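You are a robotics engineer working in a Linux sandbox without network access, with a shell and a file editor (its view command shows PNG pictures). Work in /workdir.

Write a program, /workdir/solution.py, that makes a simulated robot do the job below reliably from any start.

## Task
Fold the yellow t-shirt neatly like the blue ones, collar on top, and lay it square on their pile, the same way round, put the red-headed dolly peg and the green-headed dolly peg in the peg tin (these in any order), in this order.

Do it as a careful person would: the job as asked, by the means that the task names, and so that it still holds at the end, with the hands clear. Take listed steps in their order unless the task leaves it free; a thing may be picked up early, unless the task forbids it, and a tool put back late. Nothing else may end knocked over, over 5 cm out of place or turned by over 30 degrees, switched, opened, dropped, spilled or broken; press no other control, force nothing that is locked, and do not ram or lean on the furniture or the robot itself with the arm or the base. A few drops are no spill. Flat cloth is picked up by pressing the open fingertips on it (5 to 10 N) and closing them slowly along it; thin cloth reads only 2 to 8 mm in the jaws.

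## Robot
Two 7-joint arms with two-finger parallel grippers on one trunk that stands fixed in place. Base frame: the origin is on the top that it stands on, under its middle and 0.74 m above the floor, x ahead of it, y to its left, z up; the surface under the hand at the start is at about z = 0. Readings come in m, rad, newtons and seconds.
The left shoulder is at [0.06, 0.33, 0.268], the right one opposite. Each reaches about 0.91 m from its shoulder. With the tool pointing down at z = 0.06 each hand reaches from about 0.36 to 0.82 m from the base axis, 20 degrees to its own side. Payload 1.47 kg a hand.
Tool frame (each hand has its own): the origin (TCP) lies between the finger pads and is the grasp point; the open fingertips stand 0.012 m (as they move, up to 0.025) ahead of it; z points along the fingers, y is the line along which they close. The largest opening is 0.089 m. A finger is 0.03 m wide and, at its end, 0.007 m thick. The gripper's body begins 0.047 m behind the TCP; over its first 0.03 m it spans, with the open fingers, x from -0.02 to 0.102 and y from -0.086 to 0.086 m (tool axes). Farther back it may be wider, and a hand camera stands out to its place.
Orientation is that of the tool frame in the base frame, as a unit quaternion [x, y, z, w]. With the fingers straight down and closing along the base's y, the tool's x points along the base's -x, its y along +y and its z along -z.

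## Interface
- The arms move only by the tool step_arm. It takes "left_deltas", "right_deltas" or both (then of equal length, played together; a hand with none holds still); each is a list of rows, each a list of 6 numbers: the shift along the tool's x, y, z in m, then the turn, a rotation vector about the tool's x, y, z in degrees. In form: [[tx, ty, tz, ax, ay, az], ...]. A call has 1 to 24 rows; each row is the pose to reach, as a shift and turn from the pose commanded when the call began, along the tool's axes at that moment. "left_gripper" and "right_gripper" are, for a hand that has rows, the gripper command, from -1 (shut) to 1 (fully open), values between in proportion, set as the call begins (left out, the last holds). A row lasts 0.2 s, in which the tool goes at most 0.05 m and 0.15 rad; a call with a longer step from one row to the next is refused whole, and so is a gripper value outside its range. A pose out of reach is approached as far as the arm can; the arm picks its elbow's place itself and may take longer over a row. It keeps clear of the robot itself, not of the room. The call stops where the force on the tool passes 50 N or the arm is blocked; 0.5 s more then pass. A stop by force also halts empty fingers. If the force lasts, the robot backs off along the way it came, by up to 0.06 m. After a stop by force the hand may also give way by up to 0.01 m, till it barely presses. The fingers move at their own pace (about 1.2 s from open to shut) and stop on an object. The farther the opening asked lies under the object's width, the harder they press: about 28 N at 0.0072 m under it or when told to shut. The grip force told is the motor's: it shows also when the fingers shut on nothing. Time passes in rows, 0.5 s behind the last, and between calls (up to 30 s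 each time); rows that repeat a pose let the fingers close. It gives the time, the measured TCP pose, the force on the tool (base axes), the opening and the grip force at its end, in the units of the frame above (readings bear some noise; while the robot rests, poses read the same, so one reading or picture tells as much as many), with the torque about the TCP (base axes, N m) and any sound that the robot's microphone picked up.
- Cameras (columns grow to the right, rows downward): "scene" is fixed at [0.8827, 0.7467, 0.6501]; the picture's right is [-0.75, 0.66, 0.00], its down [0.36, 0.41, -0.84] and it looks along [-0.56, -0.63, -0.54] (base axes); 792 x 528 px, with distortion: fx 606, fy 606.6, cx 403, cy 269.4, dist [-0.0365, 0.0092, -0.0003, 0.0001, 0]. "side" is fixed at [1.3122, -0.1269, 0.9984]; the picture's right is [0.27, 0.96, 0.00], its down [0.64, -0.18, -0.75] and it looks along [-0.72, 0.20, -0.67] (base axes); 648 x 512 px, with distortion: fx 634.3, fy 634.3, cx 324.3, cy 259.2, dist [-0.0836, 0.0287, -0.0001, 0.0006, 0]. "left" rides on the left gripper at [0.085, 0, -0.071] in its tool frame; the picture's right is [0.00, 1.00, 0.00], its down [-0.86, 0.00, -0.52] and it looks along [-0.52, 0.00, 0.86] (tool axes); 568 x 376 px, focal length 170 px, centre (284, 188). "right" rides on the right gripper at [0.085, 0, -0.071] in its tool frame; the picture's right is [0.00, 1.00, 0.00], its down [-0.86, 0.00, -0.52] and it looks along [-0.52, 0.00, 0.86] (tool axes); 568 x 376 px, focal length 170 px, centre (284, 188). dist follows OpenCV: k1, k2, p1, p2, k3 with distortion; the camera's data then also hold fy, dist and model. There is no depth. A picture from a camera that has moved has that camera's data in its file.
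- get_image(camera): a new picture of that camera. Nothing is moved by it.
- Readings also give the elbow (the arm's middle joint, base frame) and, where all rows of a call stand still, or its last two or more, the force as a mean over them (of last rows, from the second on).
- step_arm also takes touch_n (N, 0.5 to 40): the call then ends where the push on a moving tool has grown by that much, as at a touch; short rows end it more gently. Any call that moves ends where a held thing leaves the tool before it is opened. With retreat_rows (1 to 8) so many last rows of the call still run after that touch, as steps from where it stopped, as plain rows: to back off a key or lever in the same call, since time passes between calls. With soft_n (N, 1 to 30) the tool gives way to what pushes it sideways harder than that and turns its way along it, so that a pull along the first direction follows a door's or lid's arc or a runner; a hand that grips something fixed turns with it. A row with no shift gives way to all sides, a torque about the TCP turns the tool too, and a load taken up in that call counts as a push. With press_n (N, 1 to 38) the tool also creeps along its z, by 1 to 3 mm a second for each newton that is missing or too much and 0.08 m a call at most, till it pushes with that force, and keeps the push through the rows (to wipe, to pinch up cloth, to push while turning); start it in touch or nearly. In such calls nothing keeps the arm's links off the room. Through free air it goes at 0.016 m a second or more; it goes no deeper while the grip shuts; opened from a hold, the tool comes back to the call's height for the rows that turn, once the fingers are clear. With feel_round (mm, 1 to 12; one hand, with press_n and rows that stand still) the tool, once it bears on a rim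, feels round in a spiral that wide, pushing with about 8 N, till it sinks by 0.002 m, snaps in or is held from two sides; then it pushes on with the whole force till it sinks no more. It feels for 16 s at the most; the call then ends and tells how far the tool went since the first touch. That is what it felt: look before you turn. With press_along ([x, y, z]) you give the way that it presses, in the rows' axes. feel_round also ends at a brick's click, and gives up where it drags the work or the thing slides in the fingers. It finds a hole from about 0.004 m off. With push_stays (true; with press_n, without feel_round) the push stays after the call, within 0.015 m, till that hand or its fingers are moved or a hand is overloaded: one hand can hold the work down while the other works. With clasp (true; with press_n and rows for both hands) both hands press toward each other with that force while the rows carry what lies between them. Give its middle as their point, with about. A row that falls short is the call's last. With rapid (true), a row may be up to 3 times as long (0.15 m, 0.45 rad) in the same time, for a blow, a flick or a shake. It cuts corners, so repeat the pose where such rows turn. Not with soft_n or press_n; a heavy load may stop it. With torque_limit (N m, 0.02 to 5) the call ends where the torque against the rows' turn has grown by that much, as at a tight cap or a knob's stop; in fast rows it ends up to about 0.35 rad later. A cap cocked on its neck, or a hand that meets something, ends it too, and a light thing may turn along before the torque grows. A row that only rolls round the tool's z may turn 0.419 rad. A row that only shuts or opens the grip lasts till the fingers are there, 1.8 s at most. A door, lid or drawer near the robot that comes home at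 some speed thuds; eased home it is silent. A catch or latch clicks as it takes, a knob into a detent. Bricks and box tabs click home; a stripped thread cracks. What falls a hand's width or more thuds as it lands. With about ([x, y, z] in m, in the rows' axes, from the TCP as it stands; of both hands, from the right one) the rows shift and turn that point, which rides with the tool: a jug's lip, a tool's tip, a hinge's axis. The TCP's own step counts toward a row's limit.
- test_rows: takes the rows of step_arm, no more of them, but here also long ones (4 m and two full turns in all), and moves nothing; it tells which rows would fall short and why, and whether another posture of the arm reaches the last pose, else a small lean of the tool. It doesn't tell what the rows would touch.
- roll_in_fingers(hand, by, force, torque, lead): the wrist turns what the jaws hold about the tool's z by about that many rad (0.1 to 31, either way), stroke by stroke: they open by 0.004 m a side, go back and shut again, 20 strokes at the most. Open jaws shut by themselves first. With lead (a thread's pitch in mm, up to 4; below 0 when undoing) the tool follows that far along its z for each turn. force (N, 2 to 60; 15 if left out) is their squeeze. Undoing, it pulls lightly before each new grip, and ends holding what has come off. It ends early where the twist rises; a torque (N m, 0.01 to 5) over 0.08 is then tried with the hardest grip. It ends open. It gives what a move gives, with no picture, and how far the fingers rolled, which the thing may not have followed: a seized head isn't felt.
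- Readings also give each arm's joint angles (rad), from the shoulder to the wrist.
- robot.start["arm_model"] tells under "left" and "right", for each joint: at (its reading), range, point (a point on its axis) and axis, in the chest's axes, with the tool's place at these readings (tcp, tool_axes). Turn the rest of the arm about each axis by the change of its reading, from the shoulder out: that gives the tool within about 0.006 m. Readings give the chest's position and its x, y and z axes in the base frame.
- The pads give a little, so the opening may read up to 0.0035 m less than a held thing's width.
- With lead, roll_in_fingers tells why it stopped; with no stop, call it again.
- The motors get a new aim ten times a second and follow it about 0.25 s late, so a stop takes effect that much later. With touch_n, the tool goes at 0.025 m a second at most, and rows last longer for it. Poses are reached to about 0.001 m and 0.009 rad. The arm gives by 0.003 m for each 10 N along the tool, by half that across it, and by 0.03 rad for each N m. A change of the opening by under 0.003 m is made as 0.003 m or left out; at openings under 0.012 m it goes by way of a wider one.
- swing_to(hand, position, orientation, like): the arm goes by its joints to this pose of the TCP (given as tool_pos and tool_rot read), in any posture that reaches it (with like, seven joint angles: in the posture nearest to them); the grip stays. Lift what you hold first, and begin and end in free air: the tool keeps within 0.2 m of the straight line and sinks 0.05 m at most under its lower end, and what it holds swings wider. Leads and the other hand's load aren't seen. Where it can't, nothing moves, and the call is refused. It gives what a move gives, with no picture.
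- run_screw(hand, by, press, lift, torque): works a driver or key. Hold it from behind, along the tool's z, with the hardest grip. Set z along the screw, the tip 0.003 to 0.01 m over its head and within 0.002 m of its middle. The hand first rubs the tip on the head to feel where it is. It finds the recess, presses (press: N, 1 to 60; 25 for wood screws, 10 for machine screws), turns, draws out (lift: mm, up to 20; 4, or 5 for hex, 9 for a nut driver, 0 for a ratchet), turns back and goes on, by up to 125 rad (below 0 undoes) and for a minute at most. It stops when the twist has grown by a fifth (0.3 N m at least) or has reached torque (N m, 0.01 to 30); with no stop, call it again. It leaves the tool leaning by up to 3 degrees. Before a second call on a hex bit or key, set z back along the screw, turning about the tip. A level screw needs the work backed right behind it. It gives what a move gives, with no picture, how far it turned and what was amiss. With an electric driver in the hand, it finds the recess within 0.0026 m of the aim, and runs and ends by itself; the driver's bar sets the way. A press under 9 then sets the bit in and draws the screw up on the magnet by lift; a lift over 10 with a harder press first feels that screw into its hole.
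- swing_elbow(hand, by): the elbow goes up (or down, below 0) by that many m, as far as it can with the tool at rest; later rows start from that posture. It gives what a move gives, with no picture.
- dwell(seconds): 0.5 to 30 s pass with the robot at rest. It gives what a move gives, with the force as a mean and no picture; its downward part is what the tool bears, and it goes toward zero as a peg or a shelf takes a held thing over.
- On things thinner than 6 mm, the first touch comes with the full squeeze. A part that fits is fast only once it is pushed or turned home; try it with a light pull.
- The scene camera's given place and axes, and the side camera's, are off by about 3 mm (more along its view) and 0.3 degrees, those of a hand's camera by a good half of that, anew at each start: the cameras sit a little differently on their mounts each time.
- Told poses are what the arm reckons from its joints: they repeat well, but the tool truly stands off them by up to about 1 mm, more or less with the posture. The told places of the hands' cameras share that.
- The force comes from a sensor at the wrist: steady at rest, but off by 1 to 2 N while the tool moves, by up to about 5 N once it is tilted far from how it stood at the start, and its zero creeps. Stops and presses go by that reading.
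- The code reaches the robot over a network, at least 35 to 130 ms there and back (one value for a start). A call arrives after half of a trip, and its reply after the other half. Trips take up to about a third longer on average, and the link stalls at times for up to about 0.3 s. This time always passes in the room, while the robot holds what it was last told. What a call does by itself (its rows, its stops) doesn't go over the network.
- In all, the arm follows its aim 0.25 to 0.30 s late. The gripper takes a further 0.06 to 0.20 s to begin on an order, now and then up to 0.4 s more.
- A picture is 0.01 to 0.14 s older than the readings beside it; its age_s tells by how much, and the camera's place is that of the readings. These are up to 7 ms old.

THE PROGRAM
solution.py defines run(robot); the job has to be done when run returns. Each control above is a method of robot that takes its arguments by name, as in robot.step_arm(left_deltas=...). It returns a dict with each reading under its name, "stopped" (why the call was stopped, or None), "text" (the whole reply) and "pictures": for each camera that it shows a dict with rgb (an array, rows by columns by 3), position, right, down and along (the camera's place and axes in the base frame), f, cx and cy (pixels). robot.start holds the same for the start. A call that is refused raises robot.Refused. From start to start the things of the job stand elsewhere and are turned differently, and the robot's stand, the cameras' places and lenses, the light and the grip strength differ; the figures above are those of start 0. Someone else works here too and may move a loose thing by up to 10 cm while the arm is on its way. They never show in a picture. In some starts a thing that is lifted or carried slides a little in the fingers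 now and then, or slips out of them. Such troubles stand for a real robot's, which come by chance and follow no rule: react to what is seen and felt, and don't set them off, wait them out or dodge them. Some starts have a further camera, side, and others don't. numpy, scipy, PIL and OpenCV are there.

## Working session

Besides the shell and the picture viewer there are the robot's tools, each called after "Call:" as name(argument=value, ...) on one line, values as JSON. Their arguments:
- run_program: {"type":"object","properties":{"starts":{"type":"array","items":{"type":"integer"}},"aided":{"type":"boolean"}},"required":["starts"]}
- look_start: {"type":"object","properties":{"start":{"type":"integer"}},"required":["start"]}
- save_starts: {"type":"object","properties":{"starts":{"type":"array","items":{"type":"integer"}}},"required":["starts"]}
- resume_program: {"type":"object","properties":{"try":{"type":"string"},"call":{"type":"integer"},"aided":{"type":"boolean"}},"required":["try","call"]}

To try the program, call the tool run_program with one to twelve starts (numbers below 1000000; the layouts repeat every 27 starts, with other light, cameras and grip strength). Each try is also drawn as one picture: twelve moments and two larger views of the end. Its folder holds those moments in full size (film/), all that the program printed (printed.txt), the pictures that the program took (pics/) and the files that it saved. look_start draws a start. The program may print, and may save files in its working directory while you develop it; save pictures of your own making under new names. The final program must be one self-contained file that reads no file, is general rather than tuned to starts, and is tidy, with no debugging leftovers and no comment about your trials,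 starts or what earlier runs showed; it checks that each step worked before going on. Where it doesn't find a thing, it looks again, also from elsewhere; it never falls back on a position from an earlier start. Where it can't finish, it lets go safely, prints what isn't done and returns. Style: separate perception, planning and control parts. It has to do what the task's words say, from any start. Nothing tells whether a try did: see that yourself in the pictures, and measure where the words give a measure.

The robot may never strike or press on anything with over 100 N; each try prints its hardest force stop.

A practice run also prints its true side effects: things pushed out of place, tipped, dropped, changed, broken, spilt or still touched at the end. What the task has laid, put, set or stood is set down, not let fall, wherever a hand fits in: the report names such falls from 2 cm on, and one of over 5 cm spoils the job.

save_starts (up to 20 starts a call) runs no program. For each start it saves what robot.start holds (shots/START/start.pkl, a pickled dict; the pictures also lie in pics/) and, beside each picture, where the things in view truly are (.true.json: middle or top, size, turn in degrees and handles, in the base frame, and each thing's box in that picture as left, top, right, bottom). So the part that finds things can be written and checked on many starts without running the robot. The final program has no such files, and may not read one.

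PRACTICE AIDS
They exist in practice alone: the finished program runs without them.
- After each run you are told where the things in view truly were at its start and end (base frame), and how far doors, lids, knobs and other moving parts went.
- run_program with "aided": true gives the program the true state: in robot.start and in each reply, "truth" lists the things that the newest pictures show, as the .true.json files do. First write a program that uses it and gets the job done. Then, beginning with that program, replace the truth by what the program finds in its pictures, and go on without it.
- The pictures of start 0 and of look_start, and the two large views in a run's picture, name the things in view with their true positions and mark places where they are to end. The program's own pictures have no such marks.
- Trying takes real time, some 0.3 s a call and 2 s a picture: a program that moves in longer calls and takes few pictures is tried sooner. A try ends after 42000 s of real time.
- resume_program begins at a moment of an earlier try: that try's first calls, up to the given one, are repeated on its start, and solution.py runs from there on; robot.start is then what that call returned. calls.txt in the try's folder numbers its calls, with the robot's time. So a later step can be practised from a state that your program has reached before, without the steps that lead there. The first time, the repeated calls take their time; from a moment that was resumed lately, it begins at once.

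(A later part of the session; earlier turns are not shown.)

```bash
cd /workdir && wc -l src/* && cat src/5_job.py
```

```text
  102 src/1_geometry.py
  327 src/2_perception.py
  397 src/3_planning.py
  179 src/4_control.py
  419 src/5_job.py
 1424 total
# ============================================================================================ job

class Job:
    """The steps of the job. Each looks first, acts, and is checked by the next look."""

    def __init__(self, robot):
        self.robot = robot
        self.arms = Arms(robot)
        self.table_end = self.obstacles = self.hem_place = self.pile = self.tin = None
        self.cloth = None  # as last seen; None once it has been touched
        self.cloth_place, self.cloth_is_wide = None, False
        self.hem_width = SHIRT_WIDTH / 2  # of the layer that is hidden under the packet
        self.least_bite = Carry.SHALLOW_BITE
        self.held_head = self.slide = 0.0  # where a held peg's head is from its middle, and its middle from the fingertips

    # ------------------------------------------------------------------------------------ looking

    def search(self, hand, find, what, first, wide=False):
        """Looks down on the first place, then on others, until find makes something of a picture."""
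        others = [(0.45, 0.3), (0.3, 0.42), (0.55, 0.15), (0.35, 0.1)]
        for index, place in enumerate([first] + [np.array(other) * (1, 1 if hand == 'left' else -0.5) for other in others]):
            self.look_from({hand: overhead(hand, place, wide or index > 0)})
            found = find(self.arms.photo(hand))
            if found is not None:
                return found
        raise Trouble(f'{what} cannot be found')

    def look_from(self, views):
        """Brings hands to viewing poses; a hand that has none steps aside."""
        goals = {hand: views.get(hand, aside(hand, views.values())) for hand in HANDS}
        way = {hand: goal for hand, goal in goals.items() if np.linalg.norm(self.arms.pose(hand)[:3] - goal[:3]) > 0.01}
        if way:
            self.arms.travel(way, None if self.arms.holds_peg() else FULL_OPENING)

    def survey(self):
        self.arms.swing('left', pose((0.36, 0.36), 0.36, 180, (20, 0)))
        self.arms.swing('right', pose((0.29, -0.1), 0.38, 180, (20, 0)))
        left, right = self.arms.photo('left'), self.arms.photo('right')
        self.table_end, self.obstacles = find_room(right)
        self.hem_place = plan_hem_place(self.table_end, self.obstacles)
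        cloth = find_cloth(right, 0.02)
        self.cloth_place = self.hem_place - 0.2 * AHEAD if cloth is None else cloth.points.mean(axis=0)
        self.pile = find_pile(left) or self.search('left', find_pile, 'the pile', np.array([0.45, 0.48]))
        self.look_at_pile()
        self.tin = find_tin(left) or self.search('left', find_tin, 'the tin', np.array([0.4, 0.25]))
        return find_free_table(left)

    def look_at_cloth(self):
        """The shirt as it lies now, seen from nearly straight above it."""
        for _ in range(3):
            if self.cloth is not None:
                break
            on_pile = self.pile.distance(self.cloth_place) < 0.03
            height = PILE_TOP + 0.012 if on_pile else 0.005 if self.cloth_is_wide else 0.01
            cloth = self.search('left' if self.cloth_place[1] > 0.15 else 'right', lambda picture: find_cloth(picture, height),
                                'the yellow shirt', self.cloth_place, self.cloth_is_wide)
            low, high = cloth.points.min(axis=0), cloth.points.max(axis=0)
            is_wide = (high - low).max() > 0.33
            if np.linalg.norm((low + high) / 2 - self.cloth_place) < 0.09 and is_wide <= self.cloth_is_wide:
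                self.cloth = cloth
            self.cloth_place, self.cloth_is_wide = (low + high) / 2, is_wide
        if self.cloth is None:
            raise Trouble('the yellow shirt cannot be seen whole')
        return self.cloth

    def look_at_pile(self):
        for _ in range(3):
            earlier, self.pile = self.pile, self.search('left', find_pile, 'the pile', self.pile.centre)
            if np.linalg.norm(self.pile.centre - earlier.centre) < 0.04:
                break

    # -------------------------------------------------------------------------------------- shirt

    def achieve(self, is_done, act, tries=3):
        """Acts on the shirt until it is seen to be as wanted. Returns whether it is."""
        for _ in range(tries):
            cloth = self.look_at_cloth()
            if is_done(cloth):
                return True
            self.cloth = None
            try:
                if act(cloth) is False:
                    return False
            except (Trouble, self.robot.Refused) as trouble:
                print(f'A move on the shirt failed: {trouble}')
                self.arms.let_go()
        return is_done(self.look_at_cloth())

    def expect_cloth(self, place, is_wide):
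        self.cloth_place, self.cloth_is_wide = place, is_wide

    def is_flat(self, cloth):
        body = find_body(cloth)
        return (body is not None and body.width > SHIRT_WIDTH - 0.05 and abs(heading(body.axis)) < 10
                and cloth.area > 0.85 * SHIRT_LENGTH * SHIRT_WIDTH
                and np.linalg.norm(body.at(body.length / 2) - self.hem_place) < 0.045)
< truncated lines 158-184 >
... yaws = self.arms, plan_stretch_lane(self.hem_place, self.obstacles), (270, 180)
        arms.pinch({hand: grip for hand, (grip, _) in plans.items()}, NARROW,
                   {hand: run_up for hand, (_, run_up) in plans.items()})
        self.expect_cloth(np.array([0.34, y]), True)
        arms.carry_cloth(plan_lift_by_sleeves({hand: arms.pose(hand) for hand in HANDS}, y, yaws))
        span = self.stretch(side_by_side(0.42, y, 0.335, 0.52, yaws), 2.0)
        arms.carry_cloth(plan_lay_by_sleeves(y, span, self.table_end, yaws))
        arms.release(HANDS, WIDE)

    def stretch(self, poses, force):
        """Draws the hands apart until the cloth between them is taut. Returns a span just short of that."""
        self.arms.carry_cloth(poses, 0.01, touch_n=force)
        return tips_of(self.arms.pose('left'))[1] - tips_of(self.arms.pose('right'))[1] - 0.008

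    def lay_by_hem(self, hem):
        """Hangs the shirt from the corners of its hem and lays it out flat, collar toward the robot."""
        grips, (left, right) = plan_hem_grips(hem, self.obstacles)
        arms, place, span = self.arms, self.hem_place + [0, (left - right) / 2], left + right
        arms.pinch(grips, NARROW)
        self.expect_cloth(self.hem_place - SHIRT_LENGTH / 2 * AHEAD, True)
        arms.carry_cloth(as_way([side_by_side(hem.centre[0] - 0.14, (hem.centre[1] + place[1]) / 2, 0.275, span - 0.01),
                                 side_by_side(0.25, place[1], 0.425, span - 0.01)]))
        span = self.stretch(side_by_side(0.25, place[1], 0.425, span + 0.05), 1.5)
        arms.carry_cloth(plan_lay_by_hem(place, span))
        arms.release(HANDS, NARROW)

    def fold_side(self, side):
        """Folds one side in, so that the strip left is centred on the collar and as wide as the pile."""
        width = self.pile.width - 0.012

        def half_width(cloth, body):
            other = np.median(side_reach(cloth, body, -side))
            return width / 2 if other > width / 2 + 0.03 else np.clip(width - other, width / 2 - 0.012, width / 2 + 0.012)

        def is_done(cloth, tolerance=0.022):
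            body = find_body(cloth)
            return body is not None and side_reach(cloth, body, side).max() < half_width(cloth, body) + tolerance

        def fold(cloth):
            body = find_body(cloth)
            if body is None:
                return False
            grips, way, strokes = plan_side_fold(cloth, body, side, half_width(cloth, body), self.table_end, self.obstacles)
            self.arms.pinch(grips, NARROW)
            self.arms.carry_cloth(way, 0.03)
            self.arms.release(HANDS, MEDIUM, strokes)

        return self.achieve(is_done, fold) or is_done(self.look_at_cloth(), 0.04)

    def fold_in_half(self, cloth):
        body = find_body(cloth)
        if body is None:
            return False
        length = self.pile.length + 0.006
        grips, way = plan_half_fold(cloth, body, length)
        _, self.hem_width = cross_section(cloth, body, body.length / 2 - 0.022)
        self.arms.pinch(grips, MEDIUM)
        self.expect_cloth(body.at(length / 2 + 0.02), False)
        self.arms.carry_cloth(way, 0.04)
        self.arms.release(HANDS, NARROW, dict.fromkeys(HANDS, 0.045 * body.axis))

    def packet_place(self):
        """Where the packet is turned the pile's way round: on the open table, well inside its far edge."""
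        return Box(np.array([min(0.42, self.table_end - 0.15), self.hem_place[1]]), self.pile.axis, 0, 0)

    def spin(self, packet):
        """Presses on the packet's middle with spread fingers, and slides and turns it on the table."""
        grip, way = plan_spin(packet, self.packet_place())
        self.look_from({'right': shifted(grip, z=0.15)})
        self.arms.press({'right': grip}, FULL_OPENING, 5)
        self.expect_cloth(self.packet_place().centre, False)
        sunk = self.arms.pose('right')[2] - grip[2] - 0.0015
        self.arms.move({'right': [shifted(tool, z=sunk) for tool in way]}, 0.015, press_n=5)
        self.arms.move({'right': shifted(self.arms.pose('right'), z=0.09)})

    def bring_to_pile(self, cloth):
        """One move of the packet: a turn on the table, or the carry onto the pile."""
        packet = find_packet(cloth)
        if packet is None:
            return False
        if packet.axis @ self.pile.axis < np.cos(np.radians(20)):
            return self.spin(packet)
        self.look_at_pile()
        self.look_from({})
        return self.carry_to_pile(Carry(cloth, packet, self.hem_width, self.least_bite))

    def carry_to_pile(self, carry):
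        arms, goal = self.arms, carry.goal_on(self.pile)
        arms.pinch_edges(carry.grips(), carry.opening, carry.squeeze())
        if min(map(arms.width, HANDS)) < 0.0061 and carry.bite < Carry.DEEP_BITE - 0.006:
            print('A hand holds too few layers of the folded shirt: it is taken again, deeper.')
            self.least_bite = carry.bite + 0.009
            return arms.release_edges(carry.opening, carry.spread(carry.packet))
        arms.carry_cloth(carry.lift(), 0.035)
        try:
            arms.carry_cloth(carry.cross(arms.between_hands(), goal), 0.04)
        except Trouble:
            arms.move(carry.cross(arms.between_hands(), carry.packet))
            arms.move(carry.lay(carry.packet, 0.0), 0.025)
            raise
        self.expect_cloth(self.pile.centre, False)
        arms.carry_cloth(carry.lay(goal, PILE_TOP), 0.025)
        arms.release_edges(carry.opening, carry.spread(goal))

    def is_on_pile(self, cloth):
        return self.pile.distance(cloth.points.mean(axis=0)) < 0

    def has_even_fold(self, cloth):
        return plan_corner_stroke(cloth, self.pile) is None

    def stroke_corner(self, cloth):
        above, *stroke = plan_corner_stroke(cloth, self.pile)
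        self.arms.travel({'left': above}, 0.025)
        self.arms.move({'left': stroke}, [0.02, 0.008, 0.02])

    def is_square_on_pile(self, cloth):
        packet = find_packet(cloth)
        if packet is None:
            return False
        overhang, shortfall, _ = misfit(cloth, packet, self.pile)
        return overhang < 0.022 and shortfall < 0.026

    def tug(self, cloth):
        packet = find_packet(cloth)
        if packet is None:
            return False
        plan = plan_tug(cloth, packet, misfit(cloth, packet, self.pile)[2])
        if plan is None:
            return False
        grips, way = plan
        self.arms.pinch(grips, WIDE)
        self.arms.carry_cloth(way, 0.012)
        self.arms.release(['left'], WIDE)

    def do_shirt(self):
        """Returns whether the shirt, once it is on the pile, also lies square on it."""
        for _ in range(2):
            if (self.achieve(self.is_flat, self.spread, 7) and self.fold_side(-1) and self.fold_side(1)
                    and self.achieve(lambda cloth: find_packet(cloth) is not None, self.fold_in_half)
                    and self.achieve(self.is_on_pile, self.bring_to_pile, 6)):
                self.achieve(self.has_even_fold, self.stroke_corner, 1)
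                return self.achieve(self.is_square_on_pile, self.tug, 2)
        raise Trouble('it would not fold')

    # --------------------------------------------------------------------------------------- pegs

    def peg_lookout(self):
        return self.tin.centre + 0.08 * AHEAD

    def pick_peg(self, peg, colour):
        """Takes a peg, after looking at it once more from right above."""
        arms = self.arms
        for _ in range(3):
            arms.travel({'left': over_peg(peg, 0.095)}, PEG_OPENING)
            earlier, peg = peg, find_peg(arms.photo('left'), colour, peg.centre)
            if peg is None:
                raise Trouble('it is no longer where it was seen')
            if np.linalg.norm(peg.centre - earlier.centre) < 0.015:
                break
        arms.move({'left': over_peg(peg, 0.07)}, 0.03)
        arms.move({'left': [over_peg(peg, 0.034), over_peg(peg, -0.004)]}, touch_n=4)
        if tips_of(arms.pose('left'))[2] > 0.019:
            raise Trouble('the fingers met something on the way down')
        arms.move({'left': shifted(arms.pose('left'), z=0.001)}, opening=0)
        self.held_head, self.slide = PEG_HEAD * np.sign(peg.axis @ direction(arms.pose('left')[3])), 0.0
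        self.carry_peg(peg)

    def carry_peg(self, bed):
        self.arms.move({'left': over_peg(bed, PEG_CARRY_HEIGHT, self.slide)})
        if not self.arms.holds_peg():
            raise Trouble('it is not in the jaws')

    def hover_peg(self, bed, colour):
        """Brings the held peg low over its bed and sees how far it has slid in the jaws. Returns the picture."""
        arms = self.arms
        self.carry_peg(bed)
        arms.move({'left': over_peg(bed, PEG_HOVER_HEIGHT, self.slide)}, touch_n=3.5)
        picture, tool = arms.photo('left'), arms.pose('left')
        head = find_held_head(picture, colour, tips_of(tool), tool[3])
        if head is not None:
            self.slide = np.clip(0.85 * (head - self.held_head), -PEG_HEAD, PEG_HEAD)  # a little less keeps the fingers off the walls
        return picture

    def set_peg_down(self, entry, bed, floor):
        """Lowers the held peg until it touches. Lets go, and returns True, only if it went all the way down."""
        arms = self.arms
        stations = ((entry, tips_of(arms.pose('left'))[2]), (entry, floor + 0.03), (bed, floor + 0.021), (bed, floor - 0.004))
        arms.move({'left': [over_peg(place, z, self.slide) for place, z in stations]}, touch_n=3.5)
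        if tips_of(arms.pose('left'))[2] > floor + 0.024:
            return False
        arms.release(['left'], arms.width('left') + 0.006)
        return True

    def draw_peg(self, press, shift):
        """Lays both fingertips lightly on a peg and slides it."""
        arms = self.arms
        arms.travel({'left': over_peg(press, 0.11)}, PEG_OPENING)
        arms.move({'left': [over_peg(press, 0.05), over_peg(press, 0.01)]}, touch_n=2.5)
        if not 0.012 < tips_of(arms.pose('left'))[2] < 0.032:
            raise Trouble('the fingertips did not come to rest on it')
        arms.stay(['left'], 3, press_n=2.5)
        arms.move({'left': shifted(arms.pose('left'), shift)}, 0.005, press_n=2.5)
        arms.release(['left'], PEG_OPENING)

    def clear_pegs_from_pile(self, free, clearance):
        """Moves a peg aside that could not be taken later without brushing the folded shirt."""
        for colour in PEG_COLOURS:
            peg = find_peg(self.search('left', lambda picture: picture, 'a view', self.peg_lookout()), colour)
            rest = plan_peg_rest(free, clearance, self.hem_place, self.pile, self.tin)
            if peg is not None and rest is not None and finger_room(peg, [round_pile(self.pile)]) < 0.006:
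                clearance = np.minimum(clearance, rest.distance(free))
                try:
                    self.pick_peg(peg, colour)
                    self.hover_peg(rest, colour)
                    if not self.set_peg_down(rest, rest, 0.0):
                        raise Trouble('something is in the way')
                except Trouble as trouble:
                    print(f'The {colour} peg could not be moved aside: {trouble}')
                    self.arms.let_go()

    def look_into_tin(self):
        """Where the heads of the pegs in the tin lie, by colour."""
        def tin_and_heads(picture):
            tin = find_tin(picture)
            if tin is None or np.linalg.norm(tin.centre - self.tin.centre) > 0.15:
                return None
            return tin, heads_in_tin(picture, tin)

        self.tin, heads = self.search('left', tin_and_heads, 'the tin', self.peg_lookout())
        return heads

    def tin_has_stayed(self, picture):
        """A check from just above the tin, where the hand hides too much of it to find it afresh."""
        tin = find_tin(picture, self.tin)
        return tin is not None and np.linalg.norm(tin.centre - self.tin.centre) < 0.013

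    def find_peg_among_things(self, picture, colour):
        """A peg and the things that may be in the fingers' way, or None."""
        pegs = {other: find_peg(picture, other) for other in PEG_COLOURS}
        peg = pegs.pop(colour)
        return peg and (peg, [self.tin, round_pile(self.pile), *filter(None, pegs.values())])

    def stow_peg(self, colour, heads, may_draw):
        peg, things = self.search('left', lambda picture: self.find_peg_among_things(picture, colour),
                                  f'the {colour} peg', self.peg_lookout())
        if self.tin.distance(peg.centre) < -0.015:
            return
        draw = may_draw and plan_peg_draw(peg, things, self.table_end)
        if draw:
            return self.draw_peg(*draw)
        self.pick_peg(peg, colour)
        # If the peg meets the rim with one end, the tin is found again and the peg is tried farther along it.
        for index, shift in enumerate((0, 0, 0.012, -0.012)):
            entry, bed = plan_peg_bed(self.tin, [head for other, head in heads.items() if other != colour], shift)
            picture = self.hover_peg(entry, colour)
            if (index > 0 or self.tin_has_stayed(picture)) and self.set_peg_down(entry, bed, TIN_FLOOR):
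                return
            self.carry_peg(entry)
            heads = self.look_into_tin()
        self.carry_peg(peg)
        raise Trouble('it does not go down into the tin')

    def do_pegs(self):
        tries = dict.fromkeys(PEG_COLOURS, 0)
        while True:
            heads = self.look_into_tin()
            missing = [colour for colour in PEG_COLOURS if colour not in heads]
            if not missing:
                return
            colour = min(missing, key=tries.get)
            if tries[colour] == 8:
                raise Trouble('not in the tin: the ' + ' and the '.join(missing) + ' peg')
            tries[colour] += 1
            try:
                self.stow_peg(colour, heads, may_draw=tries[colour] not in (4, 7, 8))
            except (Trouble, self.robot.Refused) as trouble:
                print(f'A try with the {colour} peg failed: {trouble}')
                self.arms.let_go()


def run(robot):
    job = Job(robot)
    undone = 'the yellow shirt is not folded on the pile, and the pegs are not in the tin'
    try:
        job.clear_pegs_from_pile(*job.survey())
        is_square = job.do_shirt()
        undone = 'the pegs are not both in the tin'
        job.do_pegs()
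    except (Trouble, robot.Refused, ValueError) as trouble:
        print(f'Not done: {undone} ({trouble}).')
        try:
            job.arms.let_go()
        except (Trouble, robot.Refused) as trouble:
            print(f'The hands could not be cleared: {trouble}')
    else:
        print('Done: the yellow shirt lies folded on the pile, and both pegs are in the tin.' if is_square else
              'Not done: the yellow shirt does not lie square on the pile. Both pegs are in the tin.')
```

```bash
cd /workdir && cat src/3_planning.py
```

```text
# ======================================================================================= planning
# Heights here are those of the fingertips. A way maps each hand that moves to its list of poses.

NARROW, MEDIUM, WIDE = 0.03, 0.035, 0.045  # openings for pinching cloth
PEG_OPENING = 0.028
PINCH_HEIGHT = 0.006
PEG_CARRY_HEIGHT = TIN_RIM + 0.07  # clears the rim even with a peg that hangs by its end
PEG_HOVER_HEIGHT = TIN_RIM + 0.022
GRIP_SPAN = 0.14  # between the hands on the shoulders
HEM_INSET = 0.038  # from the hem to the grip that folds a side in
# The room that a pinch needs beside the low things on the left (1) and the basket on the right (-1):
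HAND_ROOM = {1: 0.04, -1: 0.076}  # with the jaws opening toward them
FLAT_ROOM = {1: 0.018, -1: 0.048}  # with the hand's flat side toward them


def finger_axis(lean):
    tip = np.radians(np.hypot(*lean))
    return np.append(np.radians(lean) * np.sinc(tip / np.pi), -np.cos(tip))


def tips_at(xy, z, yaw, lean=(0, 0)):
    """The pose that puts the fingertips at a place."""
    return pose(xy, z, yaw, lean) - np.append(FINGERTIP * finger_axis(lean), [0, 0, 0])


def tips_of(tool):
    return tool[:3] + FINGERTIP * finger_axis(tool[4:])


def strain(hand, tool):
    """How far the wrist would lie outside the range that the arm covers well; 0 within it."""
    fingers = finger_axis(tool[4:])
    flange = tool[:3] - 0.247 * fingers - SHOULDER[hand]
    outward = flange * [1, 1, 0]
    span = np.linalg.norm(flange - 0.076 * unit(outward - (outward @ fingers) * fingers))
    return max(span - 0.642, 0.148 - span, 0.165 - np.linalg.norm(outward), 0.0)


def easiest(hand, options):
    """The first of the poses that is within reach, or else the one that is nearest to it."""
    tried = []
    for tool in options:
        tried.append(tool)
        if strain(hand, tool) == 0:
            return tool
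    return min(tried, key=lambda tool: strain(hand, tool))


def reaching(hand, xy, z, yaw, lean=(0, 0)):
    """Fingertips at a place, leaned from or toward the shoulder as far as the arm's reach asks for."""
    outward = direction(bearing(hand, xy))
    radial = np.dot(lean, outward)
    sideways = lean - radial * outward
    is_far = np.linalg.norm(xy - SHOULDER[hand][:2]) > 0.45
    leans = np.arange(radial, 66, 1.5) if is_far else np.arange(radial, -36, -1.5)
    fade = 15 if is_far else np.inf
    return easiest(hand, (tips_at(xy, z, yaw, tip * outward + sideways * max(0, 1 - abs(tip - radial) / fade))
                          for tip in leans))


def pinching(hand, xy, yaw, tip=0, surface=0.0):
    """A pose just over flat cloth. It only tips about the line of closing, so that both fingers bear."""
    tips = sorted(range(-25, 23), key=lambda other: abs(other - tip))
    return easiest(hand, (tips_at(xy, surface + PINCH_HEIGHT + 0.015 * abs(np.sin(np.radians(tip))), yaw,
                                  tip * direction(yaw)) for tip in tips))


def raised(hand, tool, rise):
    """The pose lifted, and drawn in toward the shoulder if it would get out of reach."""
    lifted = shifted(tool, z=rise)
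    return shifted(lifted, min(0, strain(hand, tool) - strain(hand, lifted)) * direction(bearing(hand, tool)))


def usable_yaw(hand, xy, yaw):
    """The nearest yaw that keeps the wrist's last joint off its stop."""
    return bearing(hand, xy) + np.clip((yaw - bearing(hand, xy)) % 360, 20, 340)


def overhead(hand, xy, wide=False):
    """A pose from which the hand's camera looks down on a place."""
    return reaching(hand, xy - 0.03 * AHEAD, 0.335 if wide else 0.25, 180, (15 if wide else 22, 0))


def aside(hand, others):
    """A waiting pose that leaves the other hand room for its poses."""
    side = 1 if hand == 'left' else -1
    y = side * max([0.05 * side + 0.25] + [side * tool[1] + 0.3 for tool in others])
    return pose((0.35, y), 0.27, 180)


def as_way(moments):
    """Turns a list of simultaneous poses into a way."""
    return {hand: [moment[hand] for moment in moments] for hand in moments[0]}


def apart(axis, distance):
    """A shift for each hand, out to its own side of an axis."""
    return {'left': distance * left_of(axis), 'right': -distance * left_of(axis)}


def room(obstacles, origin, way, half_width=0.05):
    """How far it is from the origin to the first obstacle in a lane along the given way."""
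    along, across = Box(origin, way, 0, 0).local(obstacles).T
    return along[(along > 0) & (np.abs(across) < half_width)].min(initial=0.4)


def plan_hem_place(table_end, obstacles):
    """Where the middle of the hem goes so that the flat shirt is clear of things and well within reach."""
    def merit(hem):
        body = Box(hem - SHIRT_LENGTH / 2 * AHEAD, AHEAD, SHIRT_LENGTH, SHIRT_WIDTH)
        sleeves = Box(hem - [0.31, 0.012], AHEAD, 0.17, 0.455)  # with room for the hand on the basket's side
        clearance = min(body.distance(obstacles).min(initial=0.032) - 0.012, sleeves.distance(obstacles).min(initial=0.02))
        grips = [pinching('right', hem - [0.335, 0.185], 180), pinching('left', hem - [HEM_INSET, 0.15], 180)]
        cramp = sum(strain(hand, grip) + 0.0005 * np.hypot(*grip[4:]) for hand, grip in zip(HANDS[::-1], grips))
        return (clearance - cramp - max(0.0, hem[0] + 0.04 - table_end) - 0.05 * abs(hem[1] + 0.04)
                - 0.1 * abs(hem[0] - 0.545))

    return max((np.array([x, y]) for x in (0.52, 0.53, 0.545, 0.56) for y in np.arange(-0.12, 0.041, 0.01)), key=merit)


def plan_stretch_lane(hem, obstacles):
    """The y along which the shirt is first laid down. It tends to hang a little left of the hands."""
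    left, right = (room(obstacles, hem - 0.08 * AHEAD, side * left_of(AHEAD), 0.13) for side in (1, -1))
    beside_hand = room(obstacles, np.array([0.29, hem[1]]), -left_of(AHEAD), 0.09)
    return max(hem[1] + (left - right) / 2 - 0.02, hem[1] - beside_hand + 0.245, -0.1)


def plan_sleeve_grip(hand, tip, outward):
    """A pinch on a corner that sticks out of the heap, and the pose from which the hand slides in."""
    depth, turn, run_up = (0.038, 180, 0.05) if hand == 'left' else (0.022, -90, 0.005)
    xy = tip - depth * outward
    grip = pinching(hand, xy, usable_yaw(hand, xy, heading(outward) + turn))
    return grip, shifted(grip, run_up * outward, 0.014)


def is_cramped(grip, obstacles):
    """Whether the right hand lacks the room for a grip, so near to its shoulder, the trunk or the basket."""
    return (strain('right', grip) > 0 or np.linalg.norm(grip[:2]) < 0.15
            or np.linalg.norm(obstacles - grip[:2], axis=1).min(initial=1) < 0.085)


def side_by_side(x, y, z, span, yaws=(180, 180), lean=(0, 0)):
    return {hand: reaching(hand, np.array([x, y + side * span / 2]), z, yaw, lean)
            for hand, side, yaw in zip(HANDS, (1, -1), yaws)}


def plan_lift_by_sleeves(grips, y, yaws):
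    """Lifts the heap clear, a little toward the open, and hangs it up between the hands."""
    hung, lifted = side_by_side(0.42, y, 0.335, 0.36, yaws), {}
    for hand, grip in grips.items():
        lifted[hand] = reaching(hand, (0.8 * tips_of(grip) + 0.2 * tips_of(hung[hand]))[:2], 0.145, grip[3])
    return as_way([lifted, hung])


def plan_lay_by_sleeves(y, span, table_end, yaws):
    """Lowers the hanging shirt toward the robot, so that it lands on its front with the hem far."""
    back = max(0.0, 0.53 - table_end)
    profile = ((0.585, 0.305, 15, 0), (0.535, 0.245, 10, 0), (0.33, 0.075, 0, 0), (0.24, 0.045, 0, 0.06))
    return as_way([side_by_side(x - back, y, z, span - slack, yaws, (lean, 0)) for x, z, lean, slack in profile])


def plan_hem_grips(hem, obstacles):
    """Grips on both ends of the hem, or as near to them as there is room, and their distances from its middle."""
    middle, grips, reaches = hem.at(-0.017), {}, []
    for hand, side in zip(HANDS, (1, -1)):
        outward = side * left_of(hem.axis)
        reaches.append(min(hem.width / 2 - NARROW / 2, room(obstacles, middle, outward) - HAND_ROOM[side]))
        grips[hand] = pinching(hand, middle + reaches[-1] * outward, heading(hem.axis) + 180)
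    return grips, reaches


def plan_lay_by_hem(hem, span):
    """Lowers the shirt that hangs by its hem away from the robot, so that the collar lands near."""
    profile = ((0.43, 0.405), (0.39, 0.355), (0.09, 0.065), (0.02, 0.01))
    return as_way([side_by_side(hem[0] - back, hem[1], z, span) for back, z in profile])


def turn_over(start, end, low):
    """Share of the way, place and height along which a flap is turned over without being pulled."""
    radius = np.linalg.norm(end - start) / 2
    profile = ((0.2, 0.55, 0.004), (0.5, 0.87, 0.007), (0.8, 0.52, 0.014), (1, 0, 0.02), (1, 0, low))
    return [(share, start + share * (end - start), rise * radius + extra) for share, rise, extra in profile]


def plan_side_fold(cloth, body, side, half_width, table_end, obstacles):
    """Grips on the sleeve and the hem of one side (1 is left), the way that folds them in, and the strokes after it."""
    outward = side * left_of(body.axis)
    hem_inset = max(HEM_INSET, body.at(body.length / 2, side * SHIRT_WIDTH / 2)[0] - table_end + 0.03)
    places = (0.1 - body.length / 2, body.length / 2 - hem_inset)
    grips, way, strokes = {}, {}, {}
    for hand, along in zip(HANDS[::side], places):
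        middle = body.at(along)
        edge, space = extent(cloth.points, middle, outward), room(obstacles, middle, outward)
        # What lies beyond the grip is not turned over, and has to end up inside the strip all the same.
        if space - HAND_ROOM[side] > min(edge - 0.019, (edge + half_width) / 2 + 0.023):
            grip = min(edge - 0.011, space - HAND_ROOM[side])
            yaw, tip, loss, inset, stroke = heading(body.axis) + 180, 0, 0.031, 0.005, 0.03
        else:
            grip = min(edge - 0.015, space - FLAT_ROOM[side])
            yaw, tip, loss, inset, stroke = heading(outward), 8, 0.07, 0.022, 0.0
        end = min(2 * half_width - grip + loss, half_width - (edge - grip) - inset)
        grips[hand] = pinching(hand, middle + grip * outward, yaw, tip)
        way[hand] = [tips_at(xy, z, yaw, grips[hand][4:])
                     for _, xy, z in turn_over(middle + grip * outward, middle + end * outward, 0.016)]
        strokes[hand] = -np.clip(end + 0.01, 0, stroke) * outward
    return grips, way, strokes


def plan_half_fold(cloth, body, length):
    """Grips on both shoulders, and the way that lays them over the hem for a packet of this length."""
    shoulders, hem = (np.clip(cross_section(cloth, body, along)[0], -0.015, 0.015)
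                      for along in (0.05 - body.length / 2, body.length / 2 - 0.04))
    lanes = {hand: body.at(0, shoulders + side * GRIP_SPAN / 2) for hand, side in zip(HANDS, (1, -1))}
    depth = np.mean([extent(cloth.points, lane, -body.axis) for lane in lanes.values()]) - MEDIUM / 2 + 0.003
    tail = body.length / 2 - depth + MEDIUM / 2
    end = (2 * length - body.length / 2 - tail + 0.01) * body.axis + (hem - shoulders) * left_of(body.axis)
    # The jaws lie along the slope of the shoulders; the hands lean alike, to keep clear of each other.
    yaws = {'left': heading(body.axis) + 250, 'right': heading(body.axis) + 110}
    grips = {'right': pinching('right', lanes['right'] - depth * body.axis, yaws['right'], 4)}
    grips['left'] = pinching('left', lanes['left'] - depth * body.axis, yaws['left'],
                             max(4, 2 - grips['right'][4:] @ direction(yaws['right'])))
    way = {}
    for hand, side in zip(HANDS, (1, -1)):
        way[hand] = []
        for share, xy, z in turn_over(lanes[hand] - depth * body.axis, lanes[hand] + end, 0.014):
            yaw = yaws[hand] + 40 * side * share
            tip = (1 - share) * grips[hand][4:] @ direction(yaws[hand]) + 6 * share
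            way[hand].append(reaching(hand, xy, z, yaw, tip * direction(yaw) - 15 * max(0, 2 * share - 1) * body.axis))
    return grips, way


def plan_spin(packet, goal):
    """A press on the middle of the packet, and the way that slides it to the goal and turns it there."""
    turn = near_angle(heading(goal.axis) - heading(packet.axis), 0)
    yaw = near_angle(heading(packet.axis) + turn / 2, bearing('right', packet.centre) + 180, 180) - turn / 2
    way = [tips_at(goal.centre, 0.0, yaw + share * turn) for share in (0.15, 0.6, 1)]
    return tips_at(packet.centre, 0.0, yaw), way


class Carry:
    """Takes the packet by both sides, just inside the hem that is hidden underneath, and lays it down elsewhere.

    The pinched ridges stiffen the packet, so that its fold hangs DROOP below the hands and well over LEAD ahead.
    """

    HIGH, DROOP, LEAD = 0.2, 0.09, 0.058
    SHALLOW_BITE, DEEP_BITE = 0.0275, 0.046

    def __init__(self, cloth, packet, hem_width, least_bite):
        self.packet = packet
        self.top = top_length(cloth, packet)
        self.hang = SHIRT_LENGTH - FOLD_LOSS - self.top - 0.024  # from the fold to the grips
        offset, width = cross_section(cloth, packet, packet.length / 2 - self.hang)
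        self.middle = packet.at(packet.length / 2 - self.hang, offset)
        # The jaws meet this far inside the edges: the narrower the hem, the deeper they have to reach for it.
        self.bite = min(max((width - hem_width) / 2 + 0.026, least_bite), self.DEEP_BITE)
        self.span, self.opening = width - 2 * self.bite, self.bite + 0.0175
        # Each hand moves in as it shuts and out as it opens, so that the cloth between them is neither strained nor rucked.
        self.inward = self.bite + 0.006 - self.opening / 2

    def beside(self, middle, axis, z, wider=0.0, lean=8):
        """Both hands on either side of a place, leaning apart so as to keep clear of each other."""
        lean = max(lean, 8 + 280 * (0.12 - self.span))
        return {hand: reaching(hand, middle + (self.span / 2 + wider) * outward, z, heading(axis) + 180, -lean * outward)
                for hand, outward in apart(axis, 1).items()}

    def pair(self, middle, axis, z):
        """Both hands beside a place, or as much short of it as the arms' utmost reach asks for."""
        for short in np.arange(0, 0.1, 0.002):
            poses = self.beside(middle - short * axis, axis, z)
            if all(strain(hand, tool) < 0.006 for hand, tool in poses.items()):
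                break
        return poses

    def grips(self):
        """The outer fingers stand on the table beside the packet, to scoop up all of its layers."""
        return self.beside(self.middle, self.packet.axis, 0.01, self.inward, 13)

    def squeeze(self):
        return apart(self.packet.axis, -self.inward)

    def spread(self, place):
        return apart(place.axis, self.inward + 0.008)

    def lift(self):
        return as_way([self.pair(self.middle + ahead * self.packet.axis, self.packet.axis, z)
                       for ahead, z in ((0.03, self.DROOP), (0.07, self.HIGH))])

    def goal_on(self, pile):
        """The middle of the pile, or as near to it as the right arm can set the fold down."""
        wanted = pile.at(self.top / 2 - self.LEAD)
        reached = tips_of(self.pair(wanted, pile.axis, PILE_TOP + self.DROOP)['right'])[:2]
        return Box(pile.at(min(0.0, (reached - wanted) @ pile.axis + 0.019)), pile.axis, 0, 0)

    def cross(self, start, goal):
        """From a place in the air to where the fold hangs just beyond its place on the goal."""
        end = goal.at(self.top / 2 - self.LEAD)
        return as_way([self.pair(start + share * (end - start), goal.axis, self.HIGH) for share in np.linspace(0, 1, 7)[1:]])

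    def lay(self, goal, surface):
        """Sets the fold down and draws the packet out flat, until it lies centred on the goal."""
        profile = ((self.LEAD, self.DROOP), (self.hang - 0.024, 0.05), (self.hang - 0.008, 0.028), (self.hang - 0.003, 0.012))
        return as_way([self.pair(goal.at(self.top / 2 - back), goal.axis, surface + rise) for back, rise in profile])


def misfit(cloth, packet, pile):
    """How far the packet overhangs the pile and falls short of its edges at the worst, and the shift that centres it."""
    half = np.array([pile.length, pile.width]) / 2
    low, high = np.percentile(pile.local(cloth.points), [0.3, 99.7], axis=0)
    low[0] = min(low[0], pile.local(packet.at(packet.length / 2 - top_length(cloth, packet)))[0])
    beyond = np.append(high - half, -low - half)
    return beyond.max(), -beyond.min(), pile.centre - pile.at(*(low + high) / 2)


def plan_corner_stroke(cloth, pile):
    """The poses that stroke out the ruck behind a corner of the fold that has landed short, or None if neither has."""
    middle = pile.local(cloth.points)[:, 1].mean()
    reach = {side: extent(cloth.points, pile.at(0, middle + side * 0.072), pile.axis) for side in (1, -1)}
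    side = min(reach, key=reach.get)
    lag = reach[-side] - reach[side]
    if not 0.009 < lag < 0.05 or reach[side] > pile.length / 2 - 0.018:
        return None
    start = pile.at(reach[side] - 0.05, middle + side * 0.055)
    end = start + min(1.8 * lag, 0.035) * pile.axis
    return [reaching('left', xy, PILE_TOP + rise, heading(pile.axis) + 180)
            for xy, rise in ((start, 0.09), (start, 0.018), (end, 0.018), (end, 0.09))]


def plan_tug(cloth, packet, shift):
    """A pinch round the closed edge that leads when the packet on the pile is shifted, and the way that pulls it."""
    outward = max((packet.axis, left_of(packet.axis), -left_of(packet.axis)), key=lambda edge: edge @ shift)
    if outward @ shift < max(0.01, 0.6 * np.linalg.norm(shift)):
        return None
    xy = packet.centre + (extent(cloth.points, packet.centre, outward) - WIDE / 2 + 0.004) * outward
    grip = pinching('left', xy, near_angle(heading(outward) + 90, 135, 180), surface=PILE_TOP + 0.004)
    pull = shift - 0.004 * outward
    return {'left': grip}, {'left': [shifted(grip, z=0.016), shifted(grip, pull, 0.016), shifted(grip, pull, 0.004)]}


def over_peg(peg, z, slide=0.0):
    """The left hand across a peg, its camera turned away from the pile; the peg's middle lies the slide beyond the tips."""
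    yaw = near_angle(heading(peg.axis), max(115, bearing('left', peg.centre) + 115), 180)
    return reaching('left', peg.centre - slide * direction(yaw), z, yaw)


def round_pile(pile):
    """Where the fingers cannot go down without the knuckles brushing a shirt that lies on the pile."""
    return Box(pile.centre, pile.axis, pile.length + 0.04, pile.width + 0.04)


def finger_room(peg, things):
    """The room that the open fingers have on both sides of a peg; negative if they would land on one of the things."""
    fingers = np.array([peg.at(along, across) for along in (-0.016, 0, 0.016) for across in (-0.03, -0.016, 0.016, 0.03)])
    return min(thing.distance(fingers).min() for thing in things)


def plan_peg_draw(peg, things, table_end):
    """For a peg that is hemmed in: a press on its open side, and the shift that draws it clear. Else None."""
    def moved(shift):
        return Box(peg.centre + shift, peg.axis, peg.length, peg.width)

    def gaps(shift):
        spine = np.linspace(peg.at(-peg.length / 2), peg.at(peg.length / 2), 7) + shift
        return np.array([thing.distance(spine).min() for thing in things])

    def is_open(shift):
        return (peg.centre[0] + shift[0] < max(peg.centre[0], table_end - 0.06)
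                and all((gaps(share * shift) > np.minimum(gaps(0), 0.012) - 0.002).all() for share in (0.25, 0.5, 0.75, 1)))

    if finger_room(peg, things) > 0:
        return None
    for distance in (0.02, 0.035, 0.05, 0.07):
        shifts = filter(is_open, distance * direction(np.arange(0, 360, 15)).T)
        shift = max(shifts, key=lambda shift: finger_room(moved(shift), things), default=None)
        if shift is not None and finger_room(moved(shift), things) > 0.012:
            sides = [peg.at(0, across) for across in (-0.008, 0.008)]
            open_side = max(sides, key=lambda xy: min(thing.distance(xy) for thing in things))
            return Box(open_side, left_of(peg.axis), 0, 0), shift
    return None


def plan_peg_rest(free, clearance, hem, pile, tin):
    """A place on the bare table near the tin where a peg is in nobody's way, or None."""
    reach = np.linalg.norm(free - SHOULDER['left'][:2], axis=1)
    good = (clearance > 0.052) & (reach > 0.23) & (reach < 0.62) & (pile.distance(free) > 0.08)
    good &= np.abs(free[:, 1] - hem[1]) > 0.3
    if not good.any():
        return None
    return Box(free[good][tin.distance(free[good]).argmin()], left_of(AHEAD), PEG_LENGTH, PEG_WIDTH)


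def plan_peg_bed(tin, taken, shift):
    """Where a peg passes the tin's rim, near the middle, and where it is laid: to one side, away from one that lies there."""
    side = -tin.local(taken[0] if taken else SHOULDER['left'][:2])[1]
    return [Box(tin.at(shift, np.copysign(across, side)), tin.axis, PEG_LENGTH, PEG_WIDTH) for across in (0.006, 0.015)]
```

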